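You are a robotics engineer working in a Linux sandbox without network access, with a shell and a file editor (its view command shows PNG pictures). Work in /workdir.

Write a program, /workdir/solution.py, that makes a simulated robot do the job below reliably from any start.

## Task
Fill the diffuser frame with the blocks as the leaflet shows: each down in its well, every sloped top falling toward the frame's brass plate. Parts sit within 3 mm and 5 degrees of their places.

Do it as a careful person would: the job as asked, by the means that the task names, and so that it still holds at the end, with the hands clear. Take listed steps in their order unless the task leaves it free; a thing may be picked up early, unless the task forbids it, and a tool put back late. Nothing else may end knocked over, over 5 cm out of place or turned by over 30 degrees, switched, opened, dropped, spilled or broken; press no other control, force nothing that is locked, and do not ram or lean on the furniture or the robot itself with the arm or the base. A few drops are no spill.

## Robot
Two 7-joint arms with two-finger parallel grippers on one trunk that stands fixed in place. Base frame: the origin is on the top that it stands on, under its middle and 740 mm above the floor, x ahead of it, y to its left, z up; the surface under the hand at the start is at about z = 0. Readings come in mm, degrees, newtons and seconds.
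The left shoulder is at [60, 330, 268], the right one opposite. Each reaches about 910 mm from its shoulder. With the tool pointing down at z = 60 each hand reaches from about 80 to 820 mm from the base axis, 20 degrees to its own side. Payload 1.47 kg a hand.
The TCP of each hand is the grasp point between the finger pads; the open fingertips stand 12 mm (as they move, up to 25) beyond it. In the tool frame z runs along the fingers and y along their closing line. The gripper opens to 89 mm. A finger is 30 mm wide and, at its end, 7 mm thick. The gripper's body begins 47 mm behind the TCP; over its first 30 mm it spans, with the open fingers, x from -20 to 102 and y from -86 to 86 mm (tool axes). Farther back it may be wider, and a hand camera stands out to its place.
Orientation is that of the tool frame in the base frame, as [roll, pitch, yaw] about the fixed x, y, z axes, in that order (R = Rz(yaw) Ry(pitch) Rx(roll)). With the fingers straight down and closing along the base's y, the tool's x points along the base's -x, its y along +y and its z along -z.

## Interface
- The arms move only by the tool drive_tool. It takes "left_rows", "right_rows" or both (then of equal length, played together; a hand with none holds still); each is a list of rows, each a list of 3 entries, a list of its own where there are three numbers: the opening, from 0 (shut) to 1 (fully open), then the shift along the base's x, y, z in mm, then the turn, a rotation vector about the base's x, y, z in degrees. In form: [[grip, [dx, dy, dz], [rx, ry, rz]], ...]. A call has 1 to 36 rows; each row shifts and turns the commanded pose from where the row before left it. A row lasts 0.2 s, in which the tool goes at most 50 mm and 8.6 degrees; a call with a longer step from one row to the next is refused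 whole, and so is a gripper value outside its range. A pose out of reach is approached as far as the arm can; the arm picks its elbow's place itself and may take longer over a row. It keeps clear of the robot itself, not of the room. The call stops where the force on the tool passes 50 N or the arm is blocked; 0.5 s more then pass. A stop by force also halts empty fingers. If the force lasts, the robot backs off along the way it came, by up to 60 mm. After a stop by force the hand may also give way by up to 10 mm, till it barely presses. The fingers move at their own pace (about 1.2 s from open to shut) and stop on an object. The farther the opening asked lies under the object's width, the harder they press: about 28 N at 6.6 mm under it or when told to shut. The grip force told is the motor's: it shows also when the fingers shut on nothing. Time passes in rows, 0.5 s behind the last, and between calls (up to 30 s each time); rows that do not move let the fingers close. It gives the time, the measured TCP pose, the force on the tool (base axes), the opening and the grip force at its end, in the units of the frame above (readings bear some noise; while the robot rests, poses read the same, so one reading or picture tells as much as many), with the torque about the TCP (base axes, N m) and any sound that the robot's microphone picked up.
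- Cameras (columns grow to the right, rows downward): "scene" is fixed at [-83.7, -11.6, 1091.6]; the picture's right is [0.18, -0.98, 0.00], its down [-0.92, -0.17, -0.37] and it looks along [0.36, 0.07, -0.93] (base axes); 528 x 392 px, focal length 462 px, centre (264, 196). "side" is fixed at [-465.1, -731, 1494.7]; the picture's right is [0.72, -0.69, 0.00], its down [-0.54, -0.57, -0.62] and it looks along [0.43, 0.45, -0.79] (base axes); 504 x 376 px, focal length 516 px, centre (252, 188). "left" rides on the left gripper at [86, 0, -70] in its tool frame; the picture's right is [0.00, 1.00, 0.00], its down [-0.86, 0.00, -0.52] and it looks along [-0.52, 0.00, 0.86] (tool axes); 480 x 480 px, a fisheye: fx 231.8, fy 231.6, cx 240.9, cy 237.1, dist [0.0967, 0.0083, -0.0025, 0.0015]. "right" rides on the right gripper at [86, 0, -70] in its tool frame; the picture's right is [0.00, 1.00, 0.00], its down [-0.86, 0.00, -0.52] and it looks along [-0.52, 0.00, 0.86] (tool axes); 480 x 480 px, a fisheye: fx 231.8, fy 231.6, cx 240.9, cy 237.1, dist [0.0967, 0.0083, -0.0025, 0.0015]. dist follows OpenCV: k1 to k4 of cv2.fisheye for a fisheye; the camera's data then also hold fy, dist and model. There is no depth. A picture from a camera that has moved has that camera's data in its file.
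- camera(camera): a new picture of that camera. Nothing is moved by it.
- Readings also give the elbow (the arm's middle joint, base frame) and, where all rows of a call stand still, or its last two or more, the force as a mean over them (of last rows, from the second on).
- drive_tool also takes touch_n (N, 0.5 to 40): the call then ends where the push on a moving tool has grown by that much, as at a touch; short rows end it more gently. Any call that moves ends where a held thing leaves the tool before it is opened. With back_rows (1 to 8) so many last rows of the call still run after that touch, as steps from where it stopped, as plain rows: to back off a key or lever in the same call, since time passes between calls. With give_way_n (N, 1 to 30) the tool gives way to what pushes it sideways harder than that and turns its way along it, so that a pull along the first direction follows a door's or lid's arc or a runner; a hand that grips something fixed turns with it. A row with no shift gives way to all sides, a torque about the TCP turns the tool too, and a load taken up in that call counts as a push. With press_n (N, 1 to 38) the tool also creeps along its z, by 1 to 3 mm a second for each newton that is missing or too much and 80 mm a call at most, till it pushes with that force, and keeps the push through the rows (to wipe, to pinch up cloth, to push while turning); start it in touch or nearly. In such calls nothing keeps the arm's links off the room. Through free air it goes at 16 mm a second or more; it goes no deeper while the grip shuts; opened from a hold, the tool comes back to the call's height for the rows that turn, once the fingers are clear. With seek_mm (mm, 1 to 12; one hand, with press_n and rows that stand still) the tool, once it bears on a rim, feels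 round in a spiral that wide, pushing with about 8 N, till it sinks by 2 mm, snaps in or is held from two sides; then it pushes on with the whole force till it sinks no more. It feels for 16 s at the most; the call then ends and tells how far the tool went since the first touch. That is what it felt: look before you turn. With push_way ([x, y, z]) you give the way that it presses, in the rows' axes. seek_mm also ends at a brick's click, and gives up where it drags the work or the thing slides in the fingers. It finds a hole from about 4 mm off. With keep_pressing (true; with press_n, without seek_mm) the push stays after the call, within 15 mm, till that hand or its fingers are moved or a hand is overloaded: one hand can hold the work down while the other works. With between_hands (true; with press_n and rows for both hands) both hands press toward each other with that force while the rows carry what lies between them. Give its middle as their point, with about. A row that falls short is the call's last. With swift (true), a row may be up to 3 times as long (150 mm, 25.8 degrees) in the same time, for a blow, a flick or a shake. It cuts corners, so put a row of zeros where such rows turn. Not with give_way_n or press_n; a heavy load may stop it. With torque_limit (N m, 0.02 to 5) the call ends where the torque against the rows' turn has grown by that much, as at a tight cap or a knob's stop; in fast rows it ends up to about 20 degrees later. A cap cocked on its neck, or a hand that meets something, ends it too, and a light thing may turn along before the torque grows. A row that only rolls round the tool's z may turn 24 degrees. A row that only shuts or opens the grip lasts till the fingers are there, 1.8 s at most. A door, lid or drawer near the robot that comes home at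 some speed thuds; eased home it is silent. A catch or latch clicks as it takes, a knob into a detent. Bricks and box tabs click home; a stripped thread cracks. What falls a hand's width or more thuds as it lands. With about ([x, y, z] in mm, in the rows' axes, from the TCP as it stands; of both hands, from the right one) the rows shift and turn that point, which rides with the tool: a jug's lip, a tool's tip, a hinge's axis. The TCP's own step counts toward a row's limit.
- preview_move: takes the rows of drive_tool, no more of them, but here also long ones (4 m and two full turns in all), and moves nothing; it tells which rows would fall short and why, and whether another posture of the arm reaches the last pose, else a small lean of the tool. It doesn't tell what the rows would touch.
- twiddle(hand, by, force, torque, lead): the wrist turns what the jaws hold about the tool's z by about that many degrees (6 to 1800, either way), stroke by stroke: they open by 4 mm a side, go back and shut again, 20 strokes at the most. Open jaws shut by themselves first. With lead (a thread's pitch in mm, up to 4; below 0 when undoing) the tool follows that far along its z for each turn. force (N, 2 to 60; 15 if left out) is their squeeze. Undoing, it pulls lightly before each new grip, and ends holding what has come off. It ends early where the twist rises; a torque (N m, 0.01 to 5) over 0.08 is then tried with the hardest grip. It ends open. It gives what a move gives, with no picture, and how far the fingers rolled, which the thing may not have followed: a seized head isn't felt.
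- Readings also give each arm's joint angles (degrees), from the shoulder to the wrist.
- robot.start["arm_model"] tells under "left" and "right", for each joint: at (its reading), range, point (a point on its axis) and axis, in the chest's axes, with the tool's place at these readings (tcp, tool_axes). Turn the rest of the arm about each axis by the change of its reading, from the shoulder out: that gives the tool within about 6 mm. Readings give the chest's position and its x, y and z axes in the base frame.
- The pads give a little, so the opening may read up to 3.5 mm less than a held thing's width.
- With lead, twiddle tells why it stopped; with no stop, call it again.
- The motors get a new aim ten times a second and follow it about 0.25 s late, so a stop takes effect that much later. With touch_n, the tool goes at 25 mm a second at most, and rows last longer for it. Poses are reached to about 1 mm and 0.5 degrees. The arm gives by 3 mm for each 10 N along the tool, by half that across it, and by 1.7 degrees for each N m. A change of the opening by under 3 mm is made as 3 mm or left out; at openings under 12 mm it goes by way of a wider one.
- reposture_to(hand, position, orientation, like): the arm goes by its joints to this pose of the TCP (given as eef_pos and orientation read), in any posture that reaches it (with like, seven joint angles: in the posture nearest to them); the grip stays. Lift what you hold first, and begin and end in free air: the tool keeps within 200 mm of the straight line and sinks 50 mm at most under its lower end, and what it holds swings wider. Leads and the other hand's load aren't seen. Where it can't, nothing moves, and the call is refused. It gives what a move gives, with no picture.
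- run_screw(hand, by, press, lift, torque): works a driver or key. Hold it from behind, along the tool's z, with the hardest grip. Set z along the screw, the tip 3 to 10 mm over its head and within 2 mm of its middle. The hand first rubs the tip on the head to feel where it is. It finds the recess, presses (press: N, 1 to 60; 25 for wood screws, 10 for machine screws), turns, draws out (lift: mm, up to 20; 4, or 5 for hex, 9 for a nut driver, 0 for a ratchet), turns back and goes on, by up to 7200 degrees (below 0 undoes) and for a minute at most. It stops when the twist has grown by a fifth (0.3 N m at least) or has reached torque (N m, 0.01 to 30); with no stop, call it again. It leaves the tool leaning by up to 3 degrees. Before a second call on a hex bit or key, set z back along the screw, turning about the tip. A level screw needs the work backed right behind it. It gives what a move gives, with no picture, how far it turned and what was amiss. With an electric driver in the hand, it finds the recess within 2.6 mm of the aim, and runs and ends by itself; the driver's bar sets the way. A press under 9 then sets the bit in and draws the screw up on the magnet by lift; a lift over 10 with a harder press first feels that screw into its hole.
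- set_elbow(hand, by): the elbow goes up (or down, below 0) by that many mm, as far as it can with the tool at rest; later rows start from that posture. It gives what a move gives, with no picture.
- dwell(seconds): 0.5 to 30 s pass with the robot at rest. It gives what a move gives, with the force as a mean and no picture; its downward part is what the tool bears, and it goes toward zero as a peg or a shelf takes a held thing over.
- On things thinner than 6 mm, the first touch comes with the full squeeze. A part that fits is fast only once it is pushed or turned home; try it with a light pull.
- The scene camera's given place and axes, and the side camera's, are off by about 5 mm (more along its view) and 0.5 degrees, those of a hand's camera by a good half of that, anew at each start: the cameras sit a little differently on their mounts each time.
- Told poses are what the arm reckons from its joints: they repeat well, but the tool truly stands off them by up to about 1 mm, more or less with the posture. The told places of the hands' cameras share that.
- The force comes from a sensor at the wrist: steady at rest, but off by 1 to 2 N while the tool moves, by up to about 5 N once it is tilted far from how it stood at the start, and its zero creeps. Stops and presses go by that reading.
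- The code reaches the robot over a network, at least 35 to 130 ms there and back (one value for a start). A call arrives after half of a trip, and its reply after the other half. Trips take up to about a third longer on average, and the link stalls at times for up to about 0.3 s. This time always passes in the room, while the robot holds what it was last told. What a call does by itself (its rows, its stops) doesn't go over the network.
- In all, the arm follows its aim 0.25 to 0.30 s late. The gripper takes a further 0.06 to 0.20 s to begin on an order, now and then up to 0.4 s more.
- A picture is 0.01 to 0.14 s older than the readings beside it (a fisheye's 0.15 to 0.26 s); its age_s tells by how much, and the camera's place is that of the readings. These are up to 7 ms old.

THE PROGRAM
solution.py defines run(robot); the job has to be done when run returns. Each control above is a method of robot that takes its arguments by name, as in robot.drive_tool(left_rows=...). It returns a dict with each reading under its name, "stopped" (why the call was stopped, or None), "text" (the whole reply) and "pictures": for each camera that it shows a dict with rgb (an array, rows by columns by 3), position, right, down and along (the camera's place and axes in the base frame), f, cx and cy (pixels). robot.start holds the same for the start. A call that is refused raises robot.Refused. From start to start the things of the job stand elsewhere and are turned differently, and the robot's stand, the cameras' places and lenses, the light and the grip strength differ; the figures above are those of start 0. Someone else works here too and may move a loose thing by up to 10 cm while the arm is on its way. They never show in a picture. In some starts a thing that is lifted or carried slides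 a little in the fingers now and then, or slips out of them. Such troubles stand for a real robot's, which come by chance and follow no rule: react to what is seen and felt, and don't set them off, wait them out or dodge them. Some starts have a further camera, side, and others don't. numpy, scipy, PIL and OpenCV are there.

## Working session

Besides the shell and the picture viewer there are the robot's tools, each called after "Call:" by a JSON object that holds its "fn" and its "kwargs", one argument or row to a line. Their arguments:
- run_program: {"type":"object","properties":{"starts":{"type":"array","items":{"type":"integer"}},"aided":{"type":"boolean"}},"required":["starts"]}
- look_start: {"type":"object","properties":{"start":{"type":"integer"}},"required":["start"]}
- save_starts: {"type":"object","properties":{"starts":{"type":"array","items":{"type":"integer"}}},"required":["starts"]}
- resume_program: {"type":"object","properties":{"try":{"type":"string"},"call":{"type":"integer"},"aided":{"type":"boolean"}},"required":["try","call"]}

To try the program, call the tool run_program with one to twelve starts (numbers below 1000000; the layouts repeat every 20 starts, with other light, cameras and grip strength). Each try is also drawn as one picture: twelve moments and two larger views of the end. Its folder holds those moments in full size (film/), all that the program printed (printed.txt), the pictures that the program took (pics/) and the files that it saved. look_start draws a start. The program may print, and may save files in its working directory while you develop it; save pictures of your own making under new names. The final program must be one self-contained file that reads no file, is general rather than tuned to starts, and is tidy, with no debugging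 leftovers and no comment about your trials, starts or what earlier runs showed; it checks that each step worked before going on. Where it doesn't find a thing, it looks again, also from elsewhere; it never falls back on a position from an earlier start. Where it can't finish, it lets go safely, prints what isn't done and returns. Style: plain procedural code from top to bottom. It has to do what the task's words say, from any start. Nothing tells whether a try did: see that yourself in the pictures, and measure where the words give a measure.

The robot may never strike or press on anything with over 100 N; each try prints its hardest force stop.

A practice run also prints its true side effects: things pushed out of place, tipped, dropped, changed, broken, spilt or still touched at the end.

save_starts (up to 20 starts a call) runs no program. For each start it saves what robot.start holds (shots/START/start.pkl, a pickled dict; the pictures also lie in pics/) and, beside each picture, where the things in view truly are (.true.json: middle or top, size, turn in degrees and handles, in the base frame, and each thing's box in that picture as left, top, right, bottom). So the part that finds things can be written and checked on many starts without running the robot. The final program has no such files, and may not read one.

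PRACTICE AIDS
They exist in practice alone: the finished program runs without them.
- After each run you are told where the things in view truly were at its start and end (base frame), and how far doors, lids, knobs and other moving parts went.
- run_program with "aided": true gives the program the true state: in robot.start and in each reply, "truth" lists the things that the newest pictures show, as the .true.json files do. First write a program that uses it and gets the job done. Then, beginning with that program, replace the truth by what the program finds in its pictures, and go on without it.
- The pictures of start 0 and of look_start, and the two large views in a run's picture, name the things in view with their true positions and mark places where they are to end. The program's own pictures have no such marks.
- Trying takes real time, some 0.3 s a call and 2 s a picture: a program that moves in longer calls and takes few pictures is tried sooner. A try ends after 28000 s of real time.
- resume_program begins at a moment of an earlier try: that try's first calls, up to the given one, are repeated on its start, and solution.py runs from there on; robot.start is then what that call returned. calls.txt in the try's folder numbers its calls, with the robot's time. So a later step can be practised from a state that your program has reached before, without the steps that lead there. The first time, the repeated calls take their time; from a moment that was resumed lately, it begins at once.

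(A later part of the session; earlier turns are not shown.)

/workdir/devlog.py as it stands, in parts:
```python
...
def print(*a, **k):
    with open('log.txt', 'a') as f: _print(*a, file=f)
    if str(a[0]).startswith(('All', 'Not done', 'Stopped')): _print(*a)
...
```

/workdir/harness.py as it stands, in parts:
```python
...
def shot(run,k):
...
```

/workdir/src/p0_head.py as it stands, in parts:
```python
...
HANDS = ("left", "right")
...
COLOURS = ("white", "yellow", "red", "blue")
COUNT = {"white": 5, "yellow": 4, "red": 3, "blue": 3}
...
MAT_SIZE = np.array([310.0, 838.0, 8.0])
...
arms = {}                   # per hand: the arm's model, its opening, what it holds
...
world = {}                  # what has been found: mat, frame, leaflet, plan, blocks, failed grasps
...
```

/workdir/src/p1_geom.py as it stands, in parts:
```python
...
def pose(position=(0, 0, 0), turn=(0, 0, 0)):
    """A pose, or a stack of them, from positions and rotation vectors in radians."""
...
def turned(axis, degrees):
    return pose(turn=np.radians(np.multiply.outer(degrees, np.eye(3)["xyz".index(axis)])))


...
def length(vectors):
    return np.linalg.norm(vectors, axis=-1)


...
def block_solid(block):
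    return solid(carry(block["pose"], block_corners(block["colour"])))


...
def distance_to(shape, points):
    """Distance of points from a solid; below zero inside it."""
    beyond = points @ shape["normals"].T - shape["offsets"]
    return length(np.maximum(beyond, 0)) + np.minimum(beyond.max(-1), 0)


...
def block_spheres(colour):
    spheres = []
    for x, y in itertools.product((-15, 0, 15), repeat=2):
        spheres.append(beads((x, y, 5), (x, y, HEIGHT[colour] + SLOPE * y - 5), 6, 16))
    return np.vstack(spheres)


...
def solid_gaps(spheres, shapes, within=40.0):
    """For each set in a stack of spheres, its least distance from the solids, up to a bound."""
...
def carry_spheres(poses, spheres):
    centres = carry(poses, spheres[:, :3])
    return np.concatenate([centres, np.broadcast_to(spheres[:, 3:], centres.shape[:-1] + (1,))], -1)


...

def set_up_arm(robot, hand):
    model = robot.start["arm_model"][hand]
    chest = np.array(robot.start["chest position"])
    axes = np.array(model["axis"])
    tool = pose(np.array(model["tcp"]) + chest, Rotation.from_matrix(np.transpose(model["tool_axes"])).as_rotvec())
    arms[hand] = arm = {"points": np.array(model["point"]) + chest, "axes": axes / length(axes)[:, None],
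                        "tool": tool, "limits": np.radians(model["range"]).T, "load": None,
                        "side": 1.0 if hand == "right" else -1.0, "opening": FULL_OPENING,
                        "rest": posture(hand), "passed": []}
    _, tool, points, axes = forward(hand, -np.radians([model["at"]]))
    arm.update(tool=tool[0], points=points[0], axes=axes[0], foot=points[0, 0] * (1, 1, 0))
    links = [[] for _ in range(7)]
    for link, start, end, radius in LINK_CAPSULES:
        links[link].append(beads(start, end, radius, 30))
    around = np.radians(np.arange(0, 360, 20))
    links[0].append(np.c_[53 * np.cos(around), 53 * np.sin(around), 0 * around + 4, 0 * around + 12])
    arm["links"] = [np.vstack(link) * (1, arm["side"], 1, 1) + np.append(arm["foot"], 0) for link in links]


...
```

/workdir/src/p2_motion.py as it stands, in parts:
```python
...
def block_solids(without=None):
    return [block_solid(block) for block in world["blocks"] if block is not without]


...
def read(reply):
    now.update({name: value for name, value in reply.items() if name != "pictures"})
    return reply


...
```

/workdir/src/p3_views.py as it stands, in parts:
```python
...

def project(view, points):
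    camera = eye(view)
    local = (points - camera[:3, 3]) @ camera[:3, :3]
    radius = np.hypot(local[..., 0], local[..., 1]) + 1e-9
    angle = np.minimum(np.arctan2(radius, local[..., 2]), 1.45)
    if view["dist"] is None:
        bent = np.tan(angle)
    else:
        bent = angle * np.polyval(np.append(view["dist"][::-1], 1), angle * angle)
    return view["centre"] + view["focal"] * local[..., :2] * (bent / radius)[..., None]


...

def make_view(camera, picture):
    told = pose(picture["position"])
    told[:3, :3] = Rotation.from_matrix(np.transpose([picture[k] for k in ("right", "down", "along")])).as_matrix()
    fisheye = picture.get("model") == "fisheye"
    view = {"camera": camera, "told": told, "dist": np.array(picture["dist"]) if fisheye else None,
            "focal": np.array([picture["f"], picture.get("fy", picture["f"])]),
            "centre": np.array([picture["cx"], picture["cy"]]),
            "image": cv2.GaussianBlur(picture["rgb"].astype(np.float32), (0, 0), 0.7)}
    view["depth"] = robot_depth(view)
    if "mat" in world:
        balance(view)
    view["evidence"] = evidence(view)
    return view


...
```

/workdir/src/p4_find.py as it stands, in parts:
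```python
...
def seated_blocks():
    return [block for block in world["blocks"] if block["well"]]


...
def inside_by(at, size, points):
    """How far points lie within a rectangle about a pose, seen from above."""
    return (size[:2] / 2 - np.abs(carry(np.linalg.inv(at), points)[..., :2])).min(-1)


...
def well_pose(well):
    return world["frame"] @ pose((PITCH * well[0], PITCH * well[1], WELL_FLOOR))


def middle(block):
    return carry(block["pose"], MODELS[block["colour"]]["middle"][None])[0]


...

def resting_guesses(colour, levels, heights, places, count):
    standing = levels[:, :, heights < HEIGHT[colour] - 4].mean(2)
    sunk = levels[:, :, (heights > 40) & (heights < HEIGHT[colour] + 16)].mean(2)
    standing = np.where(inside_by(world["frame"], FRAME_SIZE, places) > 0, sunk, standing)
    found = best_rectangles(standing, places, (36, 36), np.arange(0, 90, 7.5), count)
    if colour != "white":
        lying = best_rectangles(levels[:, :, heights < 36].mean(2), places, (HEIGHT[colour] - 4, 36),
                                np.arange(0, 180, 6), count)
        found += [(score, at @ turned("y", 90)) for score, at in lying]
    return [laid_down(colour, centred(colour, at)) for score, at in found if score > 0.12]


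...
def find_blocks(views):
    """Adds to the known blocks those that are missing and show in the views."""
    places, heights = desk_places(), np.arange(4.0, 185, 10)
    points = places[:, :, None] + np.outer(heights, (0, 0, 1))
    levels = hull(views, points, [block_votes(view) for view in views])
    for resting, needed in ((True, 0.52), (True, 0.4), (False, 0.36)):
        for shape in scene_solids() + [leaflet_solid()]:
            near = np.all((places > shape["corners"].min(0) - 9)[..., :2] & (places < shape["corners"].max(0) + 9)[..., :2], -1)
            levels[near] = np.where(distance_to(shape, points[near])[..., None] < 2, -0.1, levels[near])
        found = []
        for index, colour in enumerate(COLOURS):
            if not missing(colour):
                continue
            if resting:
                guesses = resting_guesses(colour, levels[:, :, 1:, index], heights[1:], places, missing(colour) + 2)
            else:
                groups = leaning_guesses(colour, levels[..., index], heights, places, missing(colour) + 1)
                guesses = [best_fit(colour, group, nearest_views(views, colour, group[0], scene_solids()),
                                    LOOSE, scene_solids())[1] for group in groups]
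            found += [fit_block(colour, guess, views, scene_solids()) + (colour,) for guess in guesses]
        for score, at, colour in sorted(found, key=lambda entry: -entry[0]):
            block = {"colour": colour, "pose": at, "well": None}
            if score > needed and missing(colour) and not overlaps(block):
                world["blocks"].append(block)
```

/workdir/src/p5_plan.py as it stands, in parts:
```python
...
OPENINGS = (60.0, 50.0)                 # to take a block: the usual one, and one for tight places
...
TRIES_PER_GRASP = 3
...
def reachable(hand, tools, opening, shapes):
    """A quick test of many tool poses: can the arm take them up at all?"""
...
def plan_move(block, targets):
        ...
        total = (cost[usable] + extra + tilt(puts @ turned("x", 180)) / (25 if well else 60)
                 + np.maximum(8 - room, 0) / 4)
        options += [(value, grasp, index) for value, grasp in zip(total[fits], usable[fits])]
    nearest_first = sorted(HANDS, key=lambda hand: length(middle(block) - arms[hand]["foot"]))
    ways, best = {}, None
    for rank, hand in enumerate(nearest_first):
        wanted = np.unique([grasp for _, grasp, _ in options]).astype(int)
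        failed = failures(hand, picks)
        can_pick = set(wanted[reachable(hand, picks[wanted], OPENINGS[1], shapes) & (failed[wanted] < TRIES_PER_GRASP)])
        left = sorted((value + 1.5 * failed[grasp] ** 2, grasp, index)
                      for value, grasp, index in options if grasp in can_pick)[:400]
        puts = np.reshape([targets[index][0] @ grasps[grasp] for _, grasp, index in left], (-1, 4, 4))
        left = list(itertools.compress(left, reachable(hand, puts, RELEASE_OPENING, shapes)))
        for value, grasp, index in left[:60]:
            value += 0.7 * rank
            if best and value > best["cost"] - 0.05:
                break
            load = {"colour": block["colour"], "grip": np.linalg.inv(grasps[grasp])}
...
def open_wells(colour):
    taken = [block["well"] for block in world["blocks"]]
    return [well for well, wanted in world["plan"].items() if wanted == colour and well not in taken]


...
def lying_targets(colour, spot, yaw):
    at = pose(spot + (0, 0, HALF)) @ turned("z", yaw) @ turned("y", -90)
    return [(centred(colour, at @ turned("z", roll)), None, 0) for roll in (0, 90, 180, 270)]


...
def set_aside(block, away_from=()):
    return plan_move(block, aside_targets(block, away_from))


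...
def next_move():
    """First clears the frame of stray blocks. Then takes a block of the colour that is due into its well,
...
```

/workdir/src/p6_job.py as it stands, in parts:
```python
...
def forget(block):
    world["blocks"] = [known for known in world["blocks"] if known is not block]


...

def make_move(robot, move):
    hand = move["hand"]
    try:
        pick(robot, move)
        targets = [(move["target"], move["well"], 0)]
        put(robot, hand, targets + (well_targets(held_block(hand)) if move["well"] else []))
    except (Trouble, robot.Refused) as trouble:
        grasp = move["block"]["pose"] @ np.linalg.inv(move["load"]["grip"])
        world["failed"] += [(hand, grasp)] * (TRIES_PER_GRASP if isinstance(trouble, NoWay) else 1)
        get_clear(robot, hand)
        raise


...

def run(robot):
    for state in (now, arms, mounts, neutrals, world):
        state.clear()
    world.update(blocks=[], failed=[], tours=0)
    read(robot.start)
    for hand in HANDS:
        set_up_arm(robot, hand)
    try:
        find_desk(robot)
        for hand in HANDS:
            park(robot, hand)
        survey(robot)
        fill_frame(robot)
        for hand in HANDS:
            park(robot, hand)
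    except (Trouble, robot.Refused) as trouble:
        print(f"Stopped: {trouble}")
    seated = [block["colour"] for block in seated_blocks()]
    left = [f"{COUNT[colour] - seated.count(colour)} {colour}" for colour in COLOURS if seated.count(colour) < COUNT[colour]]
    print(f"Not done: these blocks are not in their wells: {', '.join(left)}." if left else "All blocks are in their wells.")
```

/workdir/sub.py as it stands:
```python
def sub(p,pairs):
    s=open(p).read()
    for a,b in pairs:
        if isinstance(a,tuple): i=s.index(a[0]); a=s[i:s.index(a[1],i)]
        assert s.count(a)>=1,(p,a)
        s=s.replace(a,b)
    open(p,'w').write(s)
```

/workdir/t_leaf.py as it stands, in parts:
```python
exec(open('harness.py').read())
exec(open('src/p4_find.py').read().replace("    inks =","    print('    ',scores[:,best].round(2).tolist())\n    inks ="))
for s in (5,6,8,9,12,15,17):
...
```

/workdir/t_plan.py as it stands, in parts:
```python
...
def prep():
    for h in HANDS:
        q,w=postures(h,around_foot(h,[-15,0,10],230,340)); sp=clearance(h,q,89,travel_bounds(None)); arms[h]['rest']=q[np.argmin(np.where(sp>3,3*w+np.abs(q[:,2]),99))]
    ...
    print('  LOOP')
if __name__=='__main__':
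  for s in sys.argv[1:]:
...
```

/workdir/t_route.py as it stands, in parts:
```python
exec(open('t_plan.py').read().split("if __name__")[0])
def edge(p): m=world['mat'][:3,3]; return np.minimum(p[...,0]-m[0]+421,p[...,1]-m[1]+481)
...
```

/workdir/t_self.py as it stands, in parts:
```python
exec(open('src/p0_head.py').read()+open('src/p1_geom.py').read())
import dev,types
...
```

```bash
cd /workdir && python - <<'EOF'
from sub import sub
sub('src/p4_find.py',[("""            near = np.all((places > shape["corners"].min(0) - 9)[..., :2] & (places < shape["corners"].max(0) + 9)[..., :2], -1)
""","""            low, high = shape["corners"].min(0) - 9, shape["corners"].max(0) + 9
            near = np.all(((places > low) & (places < high))[..., :2], -1)
"""),("""def resting_guesses(colour, levels, heights, places, count):
""","""def resting_guesses(colour, levels, heights, places, count):
    \"\"\"Guesses for blocks that stand or lie flat, from the hull's levels at these heights.\"\"\"
""")])
sub('src/p5_plan.py',[("""        can_pick = set(wanted[reachable(hand, picks[wanted], OPENINGS[1], shapes) & (failed[wanted] < TRIES_PER_GRASP)])
""","""        wanted = wanted[failed[wanted] < TRIES_PER_GRASP]
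        can_pick = set(wanted[reachable(hand, picks[wanted], OPENINGS[1], shapes)])
""")])
s=open('src/p6_job.py').read()
i=s.index('    seated = [block["colour"] for block in seated_blocks()]\n    left = [')
s=s[:i]+'''    report()
'''
s=s.replace('''def run(robot):
''','''def report():
    seated = [block["colour"] for block in seated_blocks()]
    left = [f"{COUNT[colour] - seated.count(colour)} {colour}" for colour in COLOURS
            if seated.count(colour) < COUNT[colour]]
    if left:
        print(f"Not done: these blocks are not in their wells: {', '.join(left)}.")
    else:
        print("All blocks are in their wells.")


def run(robot):
''').replace('''def make_move(robot, move):
''','''def make_move(robot, move):
    """Takes a block to its target. If that fails, notes the grasp and gets the hand clear."""
''')
open('src/p6_job.py','w').write(s)
sub('src/p1_geom.py',[('''def set_up_arm(robot, hand):
''','''def set_up_arm(robot, hand):
    """Keeps the arm's axes and links as they stand with all joints at zero."""
''')])
sub('src/p3_views.py',[('''def project(view, points):
''','''def project(view, points):
    """The pixels at which points of the base frame show."""
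'''),('''def make_view(camera, picture):
''','''def make_view(camera, picture):
    """A picture with its camera's data, where the robot shows in it, and what its colours stand for."""
''')])
EOF
./build.sh final; cat t_near.py; python - <<'EOF'
import json,glob,numpy as np
rows=[]
for s in range(20):
    T={}
    for f in glob.glob(f'/workdir/shots/{s}/**/*.true.json',recursive=True):
        j=json.load(open(f)); j=j if isinstance(j,list) else j.get('things',j)
        for t in j:
            if 'block' in t['name']: T[tuple(t['centre'])]=t
    o=[]
    for c,t in T.items():
        d=min(np.hypot(c[0]-60,c[1]-y) for y in (330,-330))
        if d<175: o.append((int(d),int(t['size'][2]),'L' if t['tilt']>45 else 'S',int(c[0]),int(c[1])))
    rows+=[x+(s,) for x in o if x[1]>50]
print(sorted(rows))
EOF
```

```text
exec(open('harness.py').read())
shot('013_start29',111); world['failed']=[]
src=open('src/p2_motion.py').read()
rnd=np.random.default_rng(int(sys.argv[1])); foot=arms['right']['foot']
import collections
for n in range(40):
    colour=rnd.choice(COLOURS); lying=colour!='white' and rnd.random()<0.6
    az=rnd.uniform(-80,100); r=rnd.uniform(105,140); yaw=rnd.uniform(0,360)
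    spot=foot+r*np.array([np.cos(np.radians(az)),np.sin(np.radians(az)),0])
    at=lying_targets(colour,spot,yaw)[rnd.integers(4)][0] if lying else pose(spot)@turned('z',yaw)
    b={'colour':colour,'pose':at,'well':None}; world['blocks']=[b]
    gap=distance_to(block_solid(b),foot[None]+(0,0,20))[0]
    if gap<85: continue
    res=[]
    for m in (28,14):
        exec(compile(src.replace('trunk) - 28','trunk) - %d'%m),'p2','exec'))
        mv=plan_move(b,aside_targets(b)); res.append(mv and (mv['hand'],round(mv['cost'],1),round(tilt(at@np.linalg.inv(mv['load']['grip'])@turned('x',180)))))
        if mv: break
    print(colour,'lying' if lying else 'standing','az %.0f r %.0f gap %.0f'%(az,r,gap),res,flush=True)
[(108, 71, 'S', 168, 339, 7), (110, 121, 'S', 143, -257, 19), (113, 121, 'S', 13, -227, 12), (113, 121, 'S', 29, -221, 14), (120, 121, 'L', 148, -248, 6), (123, 121, 'L', 74, -207, 9), (125, 71, 'L', 124, 438, 5), (127, 121, 'S', 77, -204, 5), (129, 121, 'L', 136, -225, 3), (129, 121, 'S', 187, -305, 16), (131, 71, 'L', 121, 446, 1), (136, 121, 'S', 88, -196, 1), (137, 71, 'L', 150, 226, 11), (142, 121, 'S', 179, -252, 15), (144, 71, 'L', 112, 465, 10), (144, 121, 'S', 203, -307, 10), (146, 71, 'S', 192, 394, 12), (148, 71, 'L', 170, 430, 19), (148, 121, 'S', 144, -452, 8), (155, 121, 'S', 213, -302, 18), (158, 121, 'L', 83, -173, 13), (161, 121, 'S', 221, -345, 11), (162, 96, 'S', 222, 317, 8), (163, 121, 'S', 222, -349, 7), (165, 121, 'S', 162, -460, 6), (169, 121, 'S', 228, -351, 15), (170, 121, 'S', 167, -197, 4), (172, 121, 'S', 131, -487, 11)]
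```

```bash
cd /workdir && cat > t_fuzz.py <<'EOF'
exec(open('t_plan.py').read().split("if __name__")[0])
rnd=np.random.default_rng(int(sys.argv[1])); bases=['018_start60:17','019_start41:17','019_start42:17','019_start66:17','018_start72:17']
import io,contextlib
n=0
while n<int(sys.argv[2]):
    base=rnd.choice(bases); r,_,k=base.partition(':'); shot(r,int(k)); world['failed']=[]; prep()
    colour=rnd.choice(COLOURS[1:]); lying=rnd.random()<0.55; hand=rnd.choice(HANDS)
    if rnd.random()<0.8:
        az=rnd.uniform(-110,110); rr=rnd.uniform(105,150)
        spot=arms[hand]['foot']+rr*np.array([np.cos(np.radians(az)),np.sin(np.radians(az)),0])
    else: spot=np.array([rnd.uniform(120,300),world['mat'][1,3]+rnd.uniform(450,490),0])
    spot[2]=8*(inside_by(world['mat'],MAT_SIZE,spot[None])[0]>0); yaw=rnd.uniform(0,360)
    at=lying_targets(colour,spot,yaw)[rnd.integers(4)][0] if lying else pose(spot)@turned('z',yaw)
    b=min((x for x in world['blocks'] if x['colour']==colour),key=lambda x:length(middle(x)-spot)); forget(b); b['pose']=at
    for x in world['blocks']:
        if COLOURS.index(x['colour'])<=COLOURS.index(colour): x['well']=open_wells(x['colour'])[rnd.integers(len(open_wells(x['colour'])))]; x['pose']=well_pose(x['well'])
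    C=block_solid(b)['corners']-world['mat'][:3,3]
    gap=min(distance_to(block_solid(b),arms[h]['foot'][None]+(0,0,20))[0] for h in HANDS)
    if gap<84 or C[:,1].max()>515 or C[:,1].min()<-465 or C[:,0].min()<-400 or solid_gaps(carry_spheres(at,block_spheres(colour)),block_solids())<8: continue
    world['blocks'].append(b); n+=1; res=[]; t=time.time()
    for _ in range(6):
        if b['well']: break
        m=next_move()
        if not m: res.append('STUCK'); break
        res.append('%s%s %.1f'%(m['hand'][0],'' if m['block'] is b else '*',m['cost'])); m['block'].update(pose=m['target'],well=m['well'],hemmed=False)
    print(world['mat'][:2,3].round(),colour,'L' if lying else 'S',spot[:2].round(),'yaw %.0f gap %.0f'%(yaw,gap),res,'%.0fs'%(time.time()-t),flush=True)
EOF
export OMP_NUM_THREADS=1 OPENBLAS_NUM_THREADS=1; (timeout 1500 python t_fuzz.py 1 40 > /tmp/pa.txt 2>&1 & timeout 1500 python t_fuzz.py 2 40 > /tmp/pb.txt 2>&1; wait); cat /tmp/pa.txt /tmp/pb.txt | wc -l
```

```text
Still running in the background as job /tmp/bash_jobs.1000/b82348910f26 (pid 7261).
```

```bash
cat /tmp/pa.txt /tmp/pb.txt | wc -l; cat /tmp/pa.txt /tmp/pb.txt | grep "STUCK\|\*\|Error\| [0-9]\.[0-9]'"; echo; cat /tmp/pa.txt /tmp/pb.txt | awk '{print $NF}' | sort -n | tail -4 | xargs
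```

```text
80
[369.  53.] yellow S [ 176. -311.] yaw 58 gap 89 ['r 0.6'] 4s
[370. -48.] red S [127. 423.] yaw 165 gap 90 ['STUCK'] 112s
[319.  53.] red L [144. 406.] yaw 143 gap 91 ['l 1.0', 'l -4.2'] 18s
[369.  53.] yellow L [171. 533.] yaw 159 gap 209 ['l* -5.1', 'l* -5.1', 'l* -5.1', 'l* -5.1', 'l* -5.1', 'l* -5.1'] 52s
[319. 104.] red S [124. 442.] yaw 220 gap 104 ['l 0.2'] 8s
[319. 104.] yellow L [173. 348.] yaw 280 gap 95 ['STUCK'] 97s
[370. 103.] red L [ 95. 446.] yaw 340 gap 101 ['l 0.1', 'l -3.9'] 29s
[369.  53.] yellow S [ 55. 474.] yaw 80 gap 121 ['l 2.7'] 2s
[370. 103.] yellow L [195. 564.] yaw 7 gap 206 ['STUCK'] 39s
[370. -48.] yellow L [157. 425.] yaw 280 gap 102 ['STUCK'] 48s
[369.  53.] red L [285. 529.] yaw 353 gap 252 ['STUCK'] 16s
[370. -48.] red S [200. 431.] yaw 155 gap 146 ['l 1.1'] 1s
[370. 103.] red S [  77. -214.] yaw 239 gap 92 ['r 3.5'] 3s
[370. -48.] yellow L [109. 427.] yaw 340 gap 88 ['STUCK'] 37s
[319.  53.] blue L [281. 534.] yaw 8 gap 237 ['STUCK'] 14s

95s 97s 112s 138s
```

```bash
cd /workdir && cat > t_case.py <<'EOF'
exec(open('t_plan.py').read().split("if __name__")[0])
BASE={(370,103):'018_start60',(319,104):'019_start41',(369,53):'019_start42',(370,-48):'019_start66',(319,53):'018_start72'}
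def case(mat,colour,lying,spot,yaw,roll=0):
    shot(BASE[mat],17); world['failed']=[]; prep(); spot=np.array([*spot,0.])
    spot[2]=8*(inside_by(world['mat'],MAT_SIZE,spot[None])[0]>0)
    at=lying_targets(colour,spot,yaw)[roll][0] if lying else pose(spot)@turned('z',yaw)
    b=min((x for x in world['blocks'] if x['colour']==colour),key=lambda x:length(middle(x)-spot)); forget(b); b['pose']=at
    for x in world['blocks']:
        if COLOURS.index(x['colour'])<=COLOURS.index(colour): x['well']=open_wells(x['colour'])[0]; x['pose']=well_pose(x['well'])
    world['blocks'].append(b); return b
CASES=[((370,-48),'red',0,(127,423),165),((369,53),'yellow',1,(171,533),159),((319,104),'yellow',1,(173,348),280),((370,103),'yellow',1,(195,564),7),
((370,-48),'yellow',1,(157,425),280),((369,53),'red',1,(285,529),353),((370,-48),'yellow',1,(109,427),340),((319,53),'blue',1,(281,534),8)]
EOF
cat > t_dbg.py <<'EOF'
exec(open('t_case.py').read())
for roll in range(4):
  b=case(*CASES[1],roll)
  print('roll',roll,'aside',bool(set_aside(b)))
  for n in range(4):
    m=next_move()
    if not m: print('STUCK'); break
    print(m['block']['colour'],middle(m['block']).round(),m['target'][:3,3].round(),b.get('hemmed')); m['block'].update(pose=m['target'],well=m['well'],hemmed=False)
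    if b['well']: break
EOF
timeout 550 python t_dbg.py
```

```text
roll 0 aside True
yellow [171. 533.  20.] [308. 292.   8.] None
yellow [308. 292.  40.] [334. -38.  20.] False
roll 1 aside True
yellow [171. 533.  20.] [308. 292.   8.] None
yellow [308. 292.  40.] [334. -38.  20.] False
roll 2 aside True
yellow [171. 533.  20.] [308. 292.   8.] None
yellow [308. 292.  40.] [334. -38.  20.] False
roll 3 aside True
yellow [171. 533.  20.] [308. 292.   8.] None
yellow [308. 292.  40.] [334. -38.  20.] False
```

```bash
cd /workdir && ls && cat build.sh && ./build.sh final && wc -l solution.py && cat src/p0_head.py src/p1_geom.py
```

```text
__pycache__
build.sh
carve.py
colplot.py
colstats.py
dev.py
devdrop.py
devlog.py
exp1.py
harness.py
kin0.py
lg.sh
lib0.py
mont.py
ov.py
pics
room.py
runs
shots
show_starts.py
solution.py
src
start0
sub.py
survey_exp.py
t_cal.py
t_case.py
t_dbg.py
t_ff.py
t_find.py
t_fuzz.py
t_gap.py
t_geom.py
t_geom2.py
t_geom3.py
t_grip.py
t_grip2.py
t_leaf.py
t_mat.py
t_mat2.py
t_near.py
t_plan.py
t_route.py
t_seat.py
t_self.py
t_slip.py
t_stat.py
t_tilt.py
t_wall.py
t_zoom.py
#!/bin/sh
cd /workdir; cat src/p*.py > solution.py; [ "$1" = final ] || cat devlog.py >> solution.py; python -m py_compile solution.py && python -m pyflakes solution.py 2>/dev/null | head
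1818 solution.py
"""Fills the diffuser frame with its blocks as the leaflet shows.

Lengths are in mm, poses are 4x4 matrices in the base frame, joint angles are in radians.
A block's own frame stands in the middle of its foot, with +y toward the high side of its top.
The diffuser frame's own frame lies in the middle of its underside, with the brass plate at -y.
So a block sits right when it is turned like the frame.
"""
import itertools

import cv2
import numpy as np
from scipy import ndimage
from scipy.sparse.csgraph import shortest_path
from scipy.spatial.transform import Rotation

HANDS = ("left", "right")

# The kit. The colours are in the order of the leaflet's steps.
COLOURS = ("white", "yellow", "red", "blue")
COUNT = {"white": 5, "yellow": 4, "red": 3, "blue": 3}
HEIGHT = {"white": 40.0, "yellow": 65.0, "red": 90.0, "blue": 115.0}   # at the middle of the top
HALF = 20.0                 # half a block's width
SLOPE = 0.287               # of a block's top
ROWS, COLUMNS, PITCH = 3, 5, 45.2
FRAME_SIZE = np.array([254.0, 163.6, 28.0])
RIM_WIDTH, RIM_HEIGHT = 12.0, 24.0      # the dividers between the wells stand higher than the rim
WELL_FLOOR = 12.0           # above the frame's underside
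MAT_SIZE = np.array([310.0, 838.0, 8.0])

# The leaflet leans on a stand. Its own frame lies in the middle of its lower edge, with +y away
# from the reader. Its panel "from above" shows the wells' colours, with the plate at the bottom.
LEAFLET_SIZE, LEAFLET_LEAN = np.array([420.0, 193.0, 265.0]), 60.0
PANEL_MIDDLE, PANEL_PITCH = np.array([126.0, 69.3]), 24.6

# The furniture, as boxes (low corner, high corner) about the middle of the mat.
DESK = ((-421, -481, -40), (369, 535, 0))
WALLS = (((-270, 530, -40), (400, 700, 1500)),
         ((364, -1500, -800), (500, 700, 1500)),
         ((45, -248, 635), (400, 700, 900)))

TRAVEL_Z = 150.0            # hands travel above this height, clear of any block
CARRY_Z = 185.0             # and above this with a block, which may slide down in the fingers
FULL_OPENING = 89.0
NEUTRAL = np.array([93.0, 88.0, 85.0])      # how a camera shows the mat, till that is measured

now = {}                    # the newest readings
arms = {}                   # per hand: the arm's model, its opening, what it holds
mounts = {}                 # per hand camera: how it truly sits, seen from its told pose
neutrals = {}               # per camera: how it shows the grey mat
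world = {}                  # what has been found: mat, frame, leaflet, plan, blocks, failed grasps


class Trouble(Exception):
    """A step did not work."""


class NoWay(Trouble):
    """An arm can't get to a pose, so that it is no use trying the same again."""


# ---------------------------------------------------------------- poses

def pose(position=(0, 0, 0), turn=(0, 0, 0)):
    """A pose, or a stack of them, from positions and rotation vectors in radians."""
    position, turn = np.broadcast_arrays(np.asarray(position, float), np.asarray(turn, float))
    result = np.tile(np.eye(4), position.shape[:-1] + (1, 1))
    matrices = Rotation.from_rotvec(turn.reshape(-1, 3).copy()).as_matrix()
    result[..., :3, :3] = matrices.reshape(position.shape[:-1] + (3, 3))
    result[..., :3, 3] = position
    return result


def turned(axis, degrees):
    return pose(turn=np.radians(np.multiply.outer(degrees, np.eye(3)["xyz".index(axis)])))


def raised(poses, by):
    return pose(np.multiply.outer(by, [0, 0, 1.0])) @ poses


def carry(poses, points):
    """Points (..., n, 3), given in the poses' own frames, in the outer frame."""
    return points @ np.swapaxes(poses[..., :3, :3], -1, -2) + poses[..., None, :3, 3]


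def turn_between(start, end):
    """The rotation vector, in base axes, that turns one pose like the other."""
    matrices = end[..., :3, :3] @ np.swapaxes(start[..., :3, :3], -1, -2)
    return Rotation.from_matrix(matrices.reshape(-1, 3, 3)).as_rotvec().reshape(matrices.shape[:-1])


def between(start, end, part):
    result = pose(turn=part * turn_between(start, end)) @ start
    result[..., :3, 3] = (1 - part) * start[..., :3, 3] + part * end[..., :3, 3]
    return result


def length(vectors):
    return np.linalg.norm(vectors, axis=-1)


def tilt(poses):
    """How far the poses' z is from upright, in degrees."""
    return np.degrees(np.arccos(np.clip(poses[..., 2, 2], -1, 1)))


def pointing_down(position, yaw, lean=0.0):
    """A tool pose; its camera stands out toward the yaw, and a lean tips the fingers that way."""
    return pose(position) @ turned("z", yaw) @ turned("y", -np.asarray(lean)) @ turned("x", 180)


# ---------------------------------------------------------------- shapes

# A solid is convex, with six faces. Corner k has bits (x, y, z) = (4, 2, 1); face 2a + s lies
# on side s of axis a.
CORNER_BITS = np.array(list(itertools.product((0, 1), repeat=3)))
FACE_CORNERS = np.array([np.flatnonzero(CORNER_BITS[:, axis] == side)
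                         for axis in range(3) for side in (0, 1)])


def box_corners(low, high):
    return np.where(CORNER_BITS, high, low).astype(float)


def block_corners(colour):
    corners = box_corners((-HALF, -HALF, 0), (HALF, HALF, HEIGHT[colour]))
    corners[:, 2] += CORNER_BITS[:, 2] * SLOPE * corners[:, 1]
    return corners


def solid(corners):
    faces = corners[FACE_CORNERS]
    normals = np.cross(faces[:, 1] - faces[:, 0], faces[:, 2] - faces[:, 0])
    normals *= (np.sign(np.sum(normals * (faces[:, 0] - corners.mean(0)), 1)) / length(normals))[:, None]
    return {"corners": corners, "normals": normals, "offsets": np.sum(normals * faces[:, 0], 1)}


def block_solid(block):
    return solid(carry(block["pose"], block_corners(block["colour"])))


def frame_solids():
    outer = FRAME_SIZE[:2] / 2
    return [solid(carry(world["frame"], box_corners((*-half, 0), (*half, height))))
            for half, height in ((outer, RIM_HEIGHT), (outer - RIM_WIDTH, FRAME_SIZE[2]))]


MAT_CORNERS = box_corners(MAT_SIZE * (-0.5, -0.5, -1), MAT_SIZE * (0.5, 0.5, 0))


def mat_solid():
    return solid(carry(world["mat"], MAT_CORNERS))


def leaflet_solid():
    """Until the leaflet is found, the whole strip behind the mat counts as taken."""
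    margin = np.array([8, 8, 5] if "leaflet" in world else [150, 25, 5])
    corners = box_corners(LEAFLET_SIZE * (-0.5, 0, 0) - margin, LEAFLET_SIZE * (0.5, 1, 1) + margin)
    corners[[1, 5], 1] += LEAFLET_SIZE[2] / np.tan(np.radians(LEAFLET_LEAN))
    return solid(carry(world.get("leaflet", behind_mat()), corners))


def behind_mat():
    return world["mat"] @ pose((MAT_SIZE[0] / 2, 0, -MAT_SIZE[2])) @ turned("z", -90)


def furniture_solid(low, high):
    return solid(carry(raised(world["mat"], -MAT_SIZE[2]), box_corners(low, high)))


def distance_to(shape, points):
    """Distance of points from a solid; below zero inside it."""
    beyond = points @ shape["normals"].T - shape["offsets"]
    return length(np.maximum(beyond, 0)) + np.minimum(beyond.max(-1), 0)


def beads(start, end, radius, spacing):
    """Spheres (x, y, z, radius) in a row."""
    count = int(np.ceil(length(np.subtract(end, start)) / spacing)) + 1
    return np.c_[np.linspace(start, end, count), np.full(count, float(radius))]


def block_spheres(colour):
    spheres = []
    for x, y in itertools.product((-15, 0, 15), repeat=2):
        spheres.append(beads((x, y, 5), (x, y, HEIGHT[colour] + SLOPE * y - 5), 6, 16))
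    return np.vstack(spheres)


def sphere_gaps(spheres, others):
    """For each set in a stack of spheres, its least distance from the other spheres."""
    a, b = spheres[..., :3], others[..., :3]
    squares = (np.sum(a * a, -1)[..., :, None] + np.sum(b * b, -1)[..., None, :]
               - 2 * a @ np.swapaxes(b, -1, -2))
    gaps = np.sqrt(np.maximum(squares, 0)) - spheres[..., :, None, 3] - others[..., None, :, 3]
    return gaps.min((-1, -2))


def solid_gaps(spheres, shapes, within=40.0):
    """For each set in a stack of spheres, its least distance from the solids, up to a bound."""
    gaps = np.full(spheres.shape[:-1], within)
    low = spheres[..., :3] - spheres[..., 3:] - within
    high = spheres[..., :3] + spheres[..., 3:] + within
    for shape in shapes:
        near = (low[..., 2] < shape["corners"][:, 2].max()) & (high[..., 2] > shape["corners"][:, 2].min())
        for axis in (0, 1):
            near &= low[..., axis] < shape["corners"][:, axis].max()
            near &= high[..., axis] > shape["corners"][:, axis].min()
        close = spheres[near]
        gaps[near] = np.minimum(gaps[near], distance_to(shape, close[:, :3]) - close[:, 3])
    return gaps.min(-1)


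def carry_spheres(poses, spheres):
    centres = carry(poses, spheres[:, :3])
    return np.concatenate([centres, np.broadcast_to(spheres[:, 3:], centres.shape[:-1] + (1,))], -1)


# ---------------------------------------------------------------- the robot's body

# The right arm's links with all joints at zero, about its foot: (link, from, to, radius).
# The left arm is its mirror image.
LINK_CAPSULES = (
    (0, (0, 0, 25), (0, 0, 155), 47), (0, (-70, 0, 38), (-70, 0, 38), 26),
    (1, (0, 0, 185), (0, 0, 268), 47), (1, (0, -8, 268), (0, 62, 268), 49),
    (2, (0, 70, 268), (0, 70, 385), 47), (2, (0, 40, 385), (0, 0, 385), 47),
    (2, (0, 0, 410), (0, 0, 480), 44),
    (3, (8, 5, 495), (35, 20, 545), 44), (3, (52, -50, 561), (52, 30, 561), 44),
    (4, (52, -68, 561), (-25, -68, 643), 50), (4, (-25, -30, 645), (-25, 0, 645), 44),
    (4, (-25, 0, 670), (-25, 0, 745), 44),
    (5, (-25, -20, 775), (-25, -58, 860), 33), (5, (-25, -50, 903), (-25, 20, 903), 40),
    (6, (-45, 22, 900), (-101, 10, 890), 40), (6, (-101, 0, 915), (-101, 0, 990), 42))
POST = np.vstack([beads((0, 0, 20), (0, 0, 50), 52, 30), beads((-85, 0, 88), (45, 0, 88), 32, 25),
                  beads((-12, 0, 110), (-180, 0, 800), 26, 30)])
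PALM = np.vstack([beads((0, -34, -68), (0, 34, -68), 22, 14), beads((0, -24, -92), (0, 24, -92), 30, 24),
                  beads((0, -12, -125), (0, 12, -125), 38, 24), [[-32, 0, -125, 22]],
                  [[88, 0, -74, 19], [70, 0, -92, 11], [55, 0, -106, 11]]])

SWIVELS = np.radians([0, -25, 25, -55, 55])     # of the upper arm about its own axis


def swing(opening):
    """The angle at which the fingers' links stand out."""
    return np.arcsin((opening / 2 - 9) / 55)


def fingertip(opening):
    """How far the fingertips stand beyond the TCP: they swing forward as they shut."""
    return 55 * np.cos(swing(opening)) - 30


def finger_spheres(opening):
    tip, inner, bend = fingertip(opening), opening / 2, swing(opening) + np.radians(30)
    finger = [beads((x, inner + 3.5, tip - 3), (x, inner + 3.5, tip - 36), 4, 7) for x in (-12, -4, 4, 12)]
    for x in (-6, 6):
        finger.append([[x, inner + 6, tip - 20, 5], [x, inner + 8, tip - 30, 6], [x, inner + 11, tip - 39, 8],
                       [x, inner + 14, tip - 47, 11], [x, inner + 26, tip - 62, 12]])
        finger.append([[x / 2, 35 + reach * np.sin(bend), reach * np.cos(bend) - 91, radius]
                       for reach, radius in ((24, 11), (46, 8))])
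    finger = np.vstack(finger)
    return np.vstack([finger, finger * (1, -1, 1, 1)])


def set_up_arm(robot, hand):
    """Keeps the arm's axes and links as they stand with all joints at zero."""
    model = robot.start["arm_model"][hand]
    chest = np.array(robot.start["chest position"])
    axes = np.array(model["axis"])
    tool = pose(np.array(model["tcp"]) + chest, Rotation.from_matrix(np.transpose(model["tool_axes"])).as_rotvec())
    arms[hand] = arm = {"points": np.array(model["point"]) + chest, "axes": axes / length(axes)[:, None],
                        "tool": tool, "limits": np.radians(model["range"]).T, "load": None,
                        "side": 1.0 if hand == "right" else -1.0, "opening": FULL_OPENING,
                        "rest": posture(hand), "passed": []}
    _, tool, points, axes = forward(hand, -np.radians([model["at"]]))
    arm.update(tool=tool[0], points=points[0], axes=axes[0], foot=points[0, 0] * (1, 1, 0))
    links = [[] for _ in range(7)]
    for link, start, end, radius in LINK_CAPSULES:
        links[link].append(beads(start, end, radius, 30))
    around = np.radians(np.arange(0, 360, 20))
    links[0].append(np.c_[53 * np.cos(around), 53 * np.sin(around), 0 * around + 4, 0 * around + 12])
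    arm["links"] = [np.vstack(link) * (1, arm["side"], 1, 1) + np.append(arm["foot"], 0) for link in links]


def forward(hand, q):
    """For a stack of postures: the links' displacements, the tool pose, the joints' points and axes."""
    arm = arms[hand]
    link = np.tile(np.eye(4), (len(q), 1, 1))
    links, points, axes = [link], [], []
    for point, axis, angle in zip(arm["points"], arm["axes"], q.T):
        points.append(link[:, :3, :3] @ point + link[:, :3, 3])
        axes.append(link[:, :3, :3] @ axis)
        cross = np.cross(np.eye(3), axis)
        turn = np.sin(angle)[:, None, None] * cross + (1 - np.cos(angle))[:, None, None] * (cross @ cross)
        step = np.tile(np.eye(4), (len(q), 1, 1))
        step[:, :3, :3] += turn
        step[:, :3, 3] = -turn @ point
        link = link @ step
        links.append(link)
    return links, link @ arm["tool"], np.stack(points, 1), np.stack(axes, 1)


def solve(hand, goals, q, rounds, fixed=None):
    """Postures near q that put the tool at the goals, and whether they do so within the joints' ranges."""
    for _ in range(rounds):
        _, tool, points, axes = forward(hand, q)
        error = np.concatenate([(goals[:, :3, 3] - tool[:, :3, 3]) / 300, turn_between(tool, goals)], 1)
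        jacobian = np.concatenate([np.cross(axes, tool[:, None, :3, 3] - points) / 300, axes], 2)
        if fixed is not None:
            jacobian[:, fixed] = 0
        square = np.swapaxes(jacobian, 1, 2) @ jacobian + 1e-3 * np.eye(6)
        step = (jacobian @ np.linalg.solve(square, error[..., None]))[..., 0]
        q = q + step / np.maximum(1, np.abs(step).max(1, keepdims=True) / 0.5)
    if fixed is not None:
        q = (q + np.pi) % (2 * np.pi) - np.pi
        q[:, 3] %= 2 * np.pi
    low, high = arms[hand]["limits"]
    spare = np.radians([6, 6, 6, 2, 6, 6, 6])
    wrist_bent = q[:, 5] > np.radians(12)
    return q, (length(error) < 0.004) & wrist_bent & np.all((q > low + spare) & (q < high - spare), 1)


def postures(hand, goals):
    """Elbow-up postures for the goals, one for each swivel of the upper arm: (q, which goal)."""
    which = np.repeat(np.arange(len(goals)), len(SWIVELS))
    goals, swivel = goals[which], np.tile(SWIVELS, len(goals))
    wrist = goals[:, :3, 3] - 220 * goals[:, :3, 2] - arms[hand]["foot"]
    q = np.tile(np.radians([0, -15, 0, 130, 0, 65, 0]), (len(goals), 1))
    q[:, 0] = arms[hand]["side"] * np.arctan2(wrist[:, 1], wrist[:, 0]) - swivel
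    q[:, 2] = swivel
    _, tool, _, axes = forward(hand, q)
    q[:, 6] = np.sum(turn_between(tool, goals) * axes[:, 6], 1)
    q, good = solve(hand, goals, q, 16, fixed=2)
    return q[good], which[good]


def follow(hand, q, start, end):
    """The postures (steps, n, 7) along straight tool moves, and whether the arm can make them."""
    steps = 1 + int(max(length(end[:, :3, 3] - start[:, :3, 3]).max() / 20,
                        length(turn_between(start, end)).max() / 0.12))
    path, good = [q], np.ones(len(q), bool)
    for part in np.arange(1, steps + 1) / steps:
        q, reached = solve(hand, between(start, end, part), q, 4)
        good &= reached & (np.abs(q - path[-1]).max(1) < 0.35)
        path.append(q)
    return np.array(path[1:]), good


def hand_spheres(opening, load=None):
    """The gripper, and the block that it holds, in the tool frame."""
    parts = [PALM + (0, 0, 0, 2), finger_spheres(opening)]
    if load:
        parts.append(carry_spheres(load["grip"], block_spheres(load["colour"])))
    return np.vstack(parts)


def body_spheres(hand, q, opening, load=None):
    """For a stack of postures, the spheres of links 0 to 6 and of the hand."""
    links, tool, _, _ = forward(hand, q)
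    parts = [carry_spheres(link, spheres) for link, spheres in zip(links, arms[hand]["links"])]
    return parts + [carry_spheres(tool, hand_spheres(opening, load))]


def other(hand):
    return HANDS[1 - HANDS.index(hand)]


def posture(hand):
    return np.radians(now[hand + "_joint angles"])


def tool_pose(hand):
    turn = Rotation.from_euler("xyz", now[hand + "_orientation"], degrees=True)
    return pose(now[hand + "_eef_pos"], turn.as_rotvec())


def arm_spheres(hand, q):
    return np.concatenate(body_spheres(hand, q[None], arms[hand]["opening"]), 1)[0]
```

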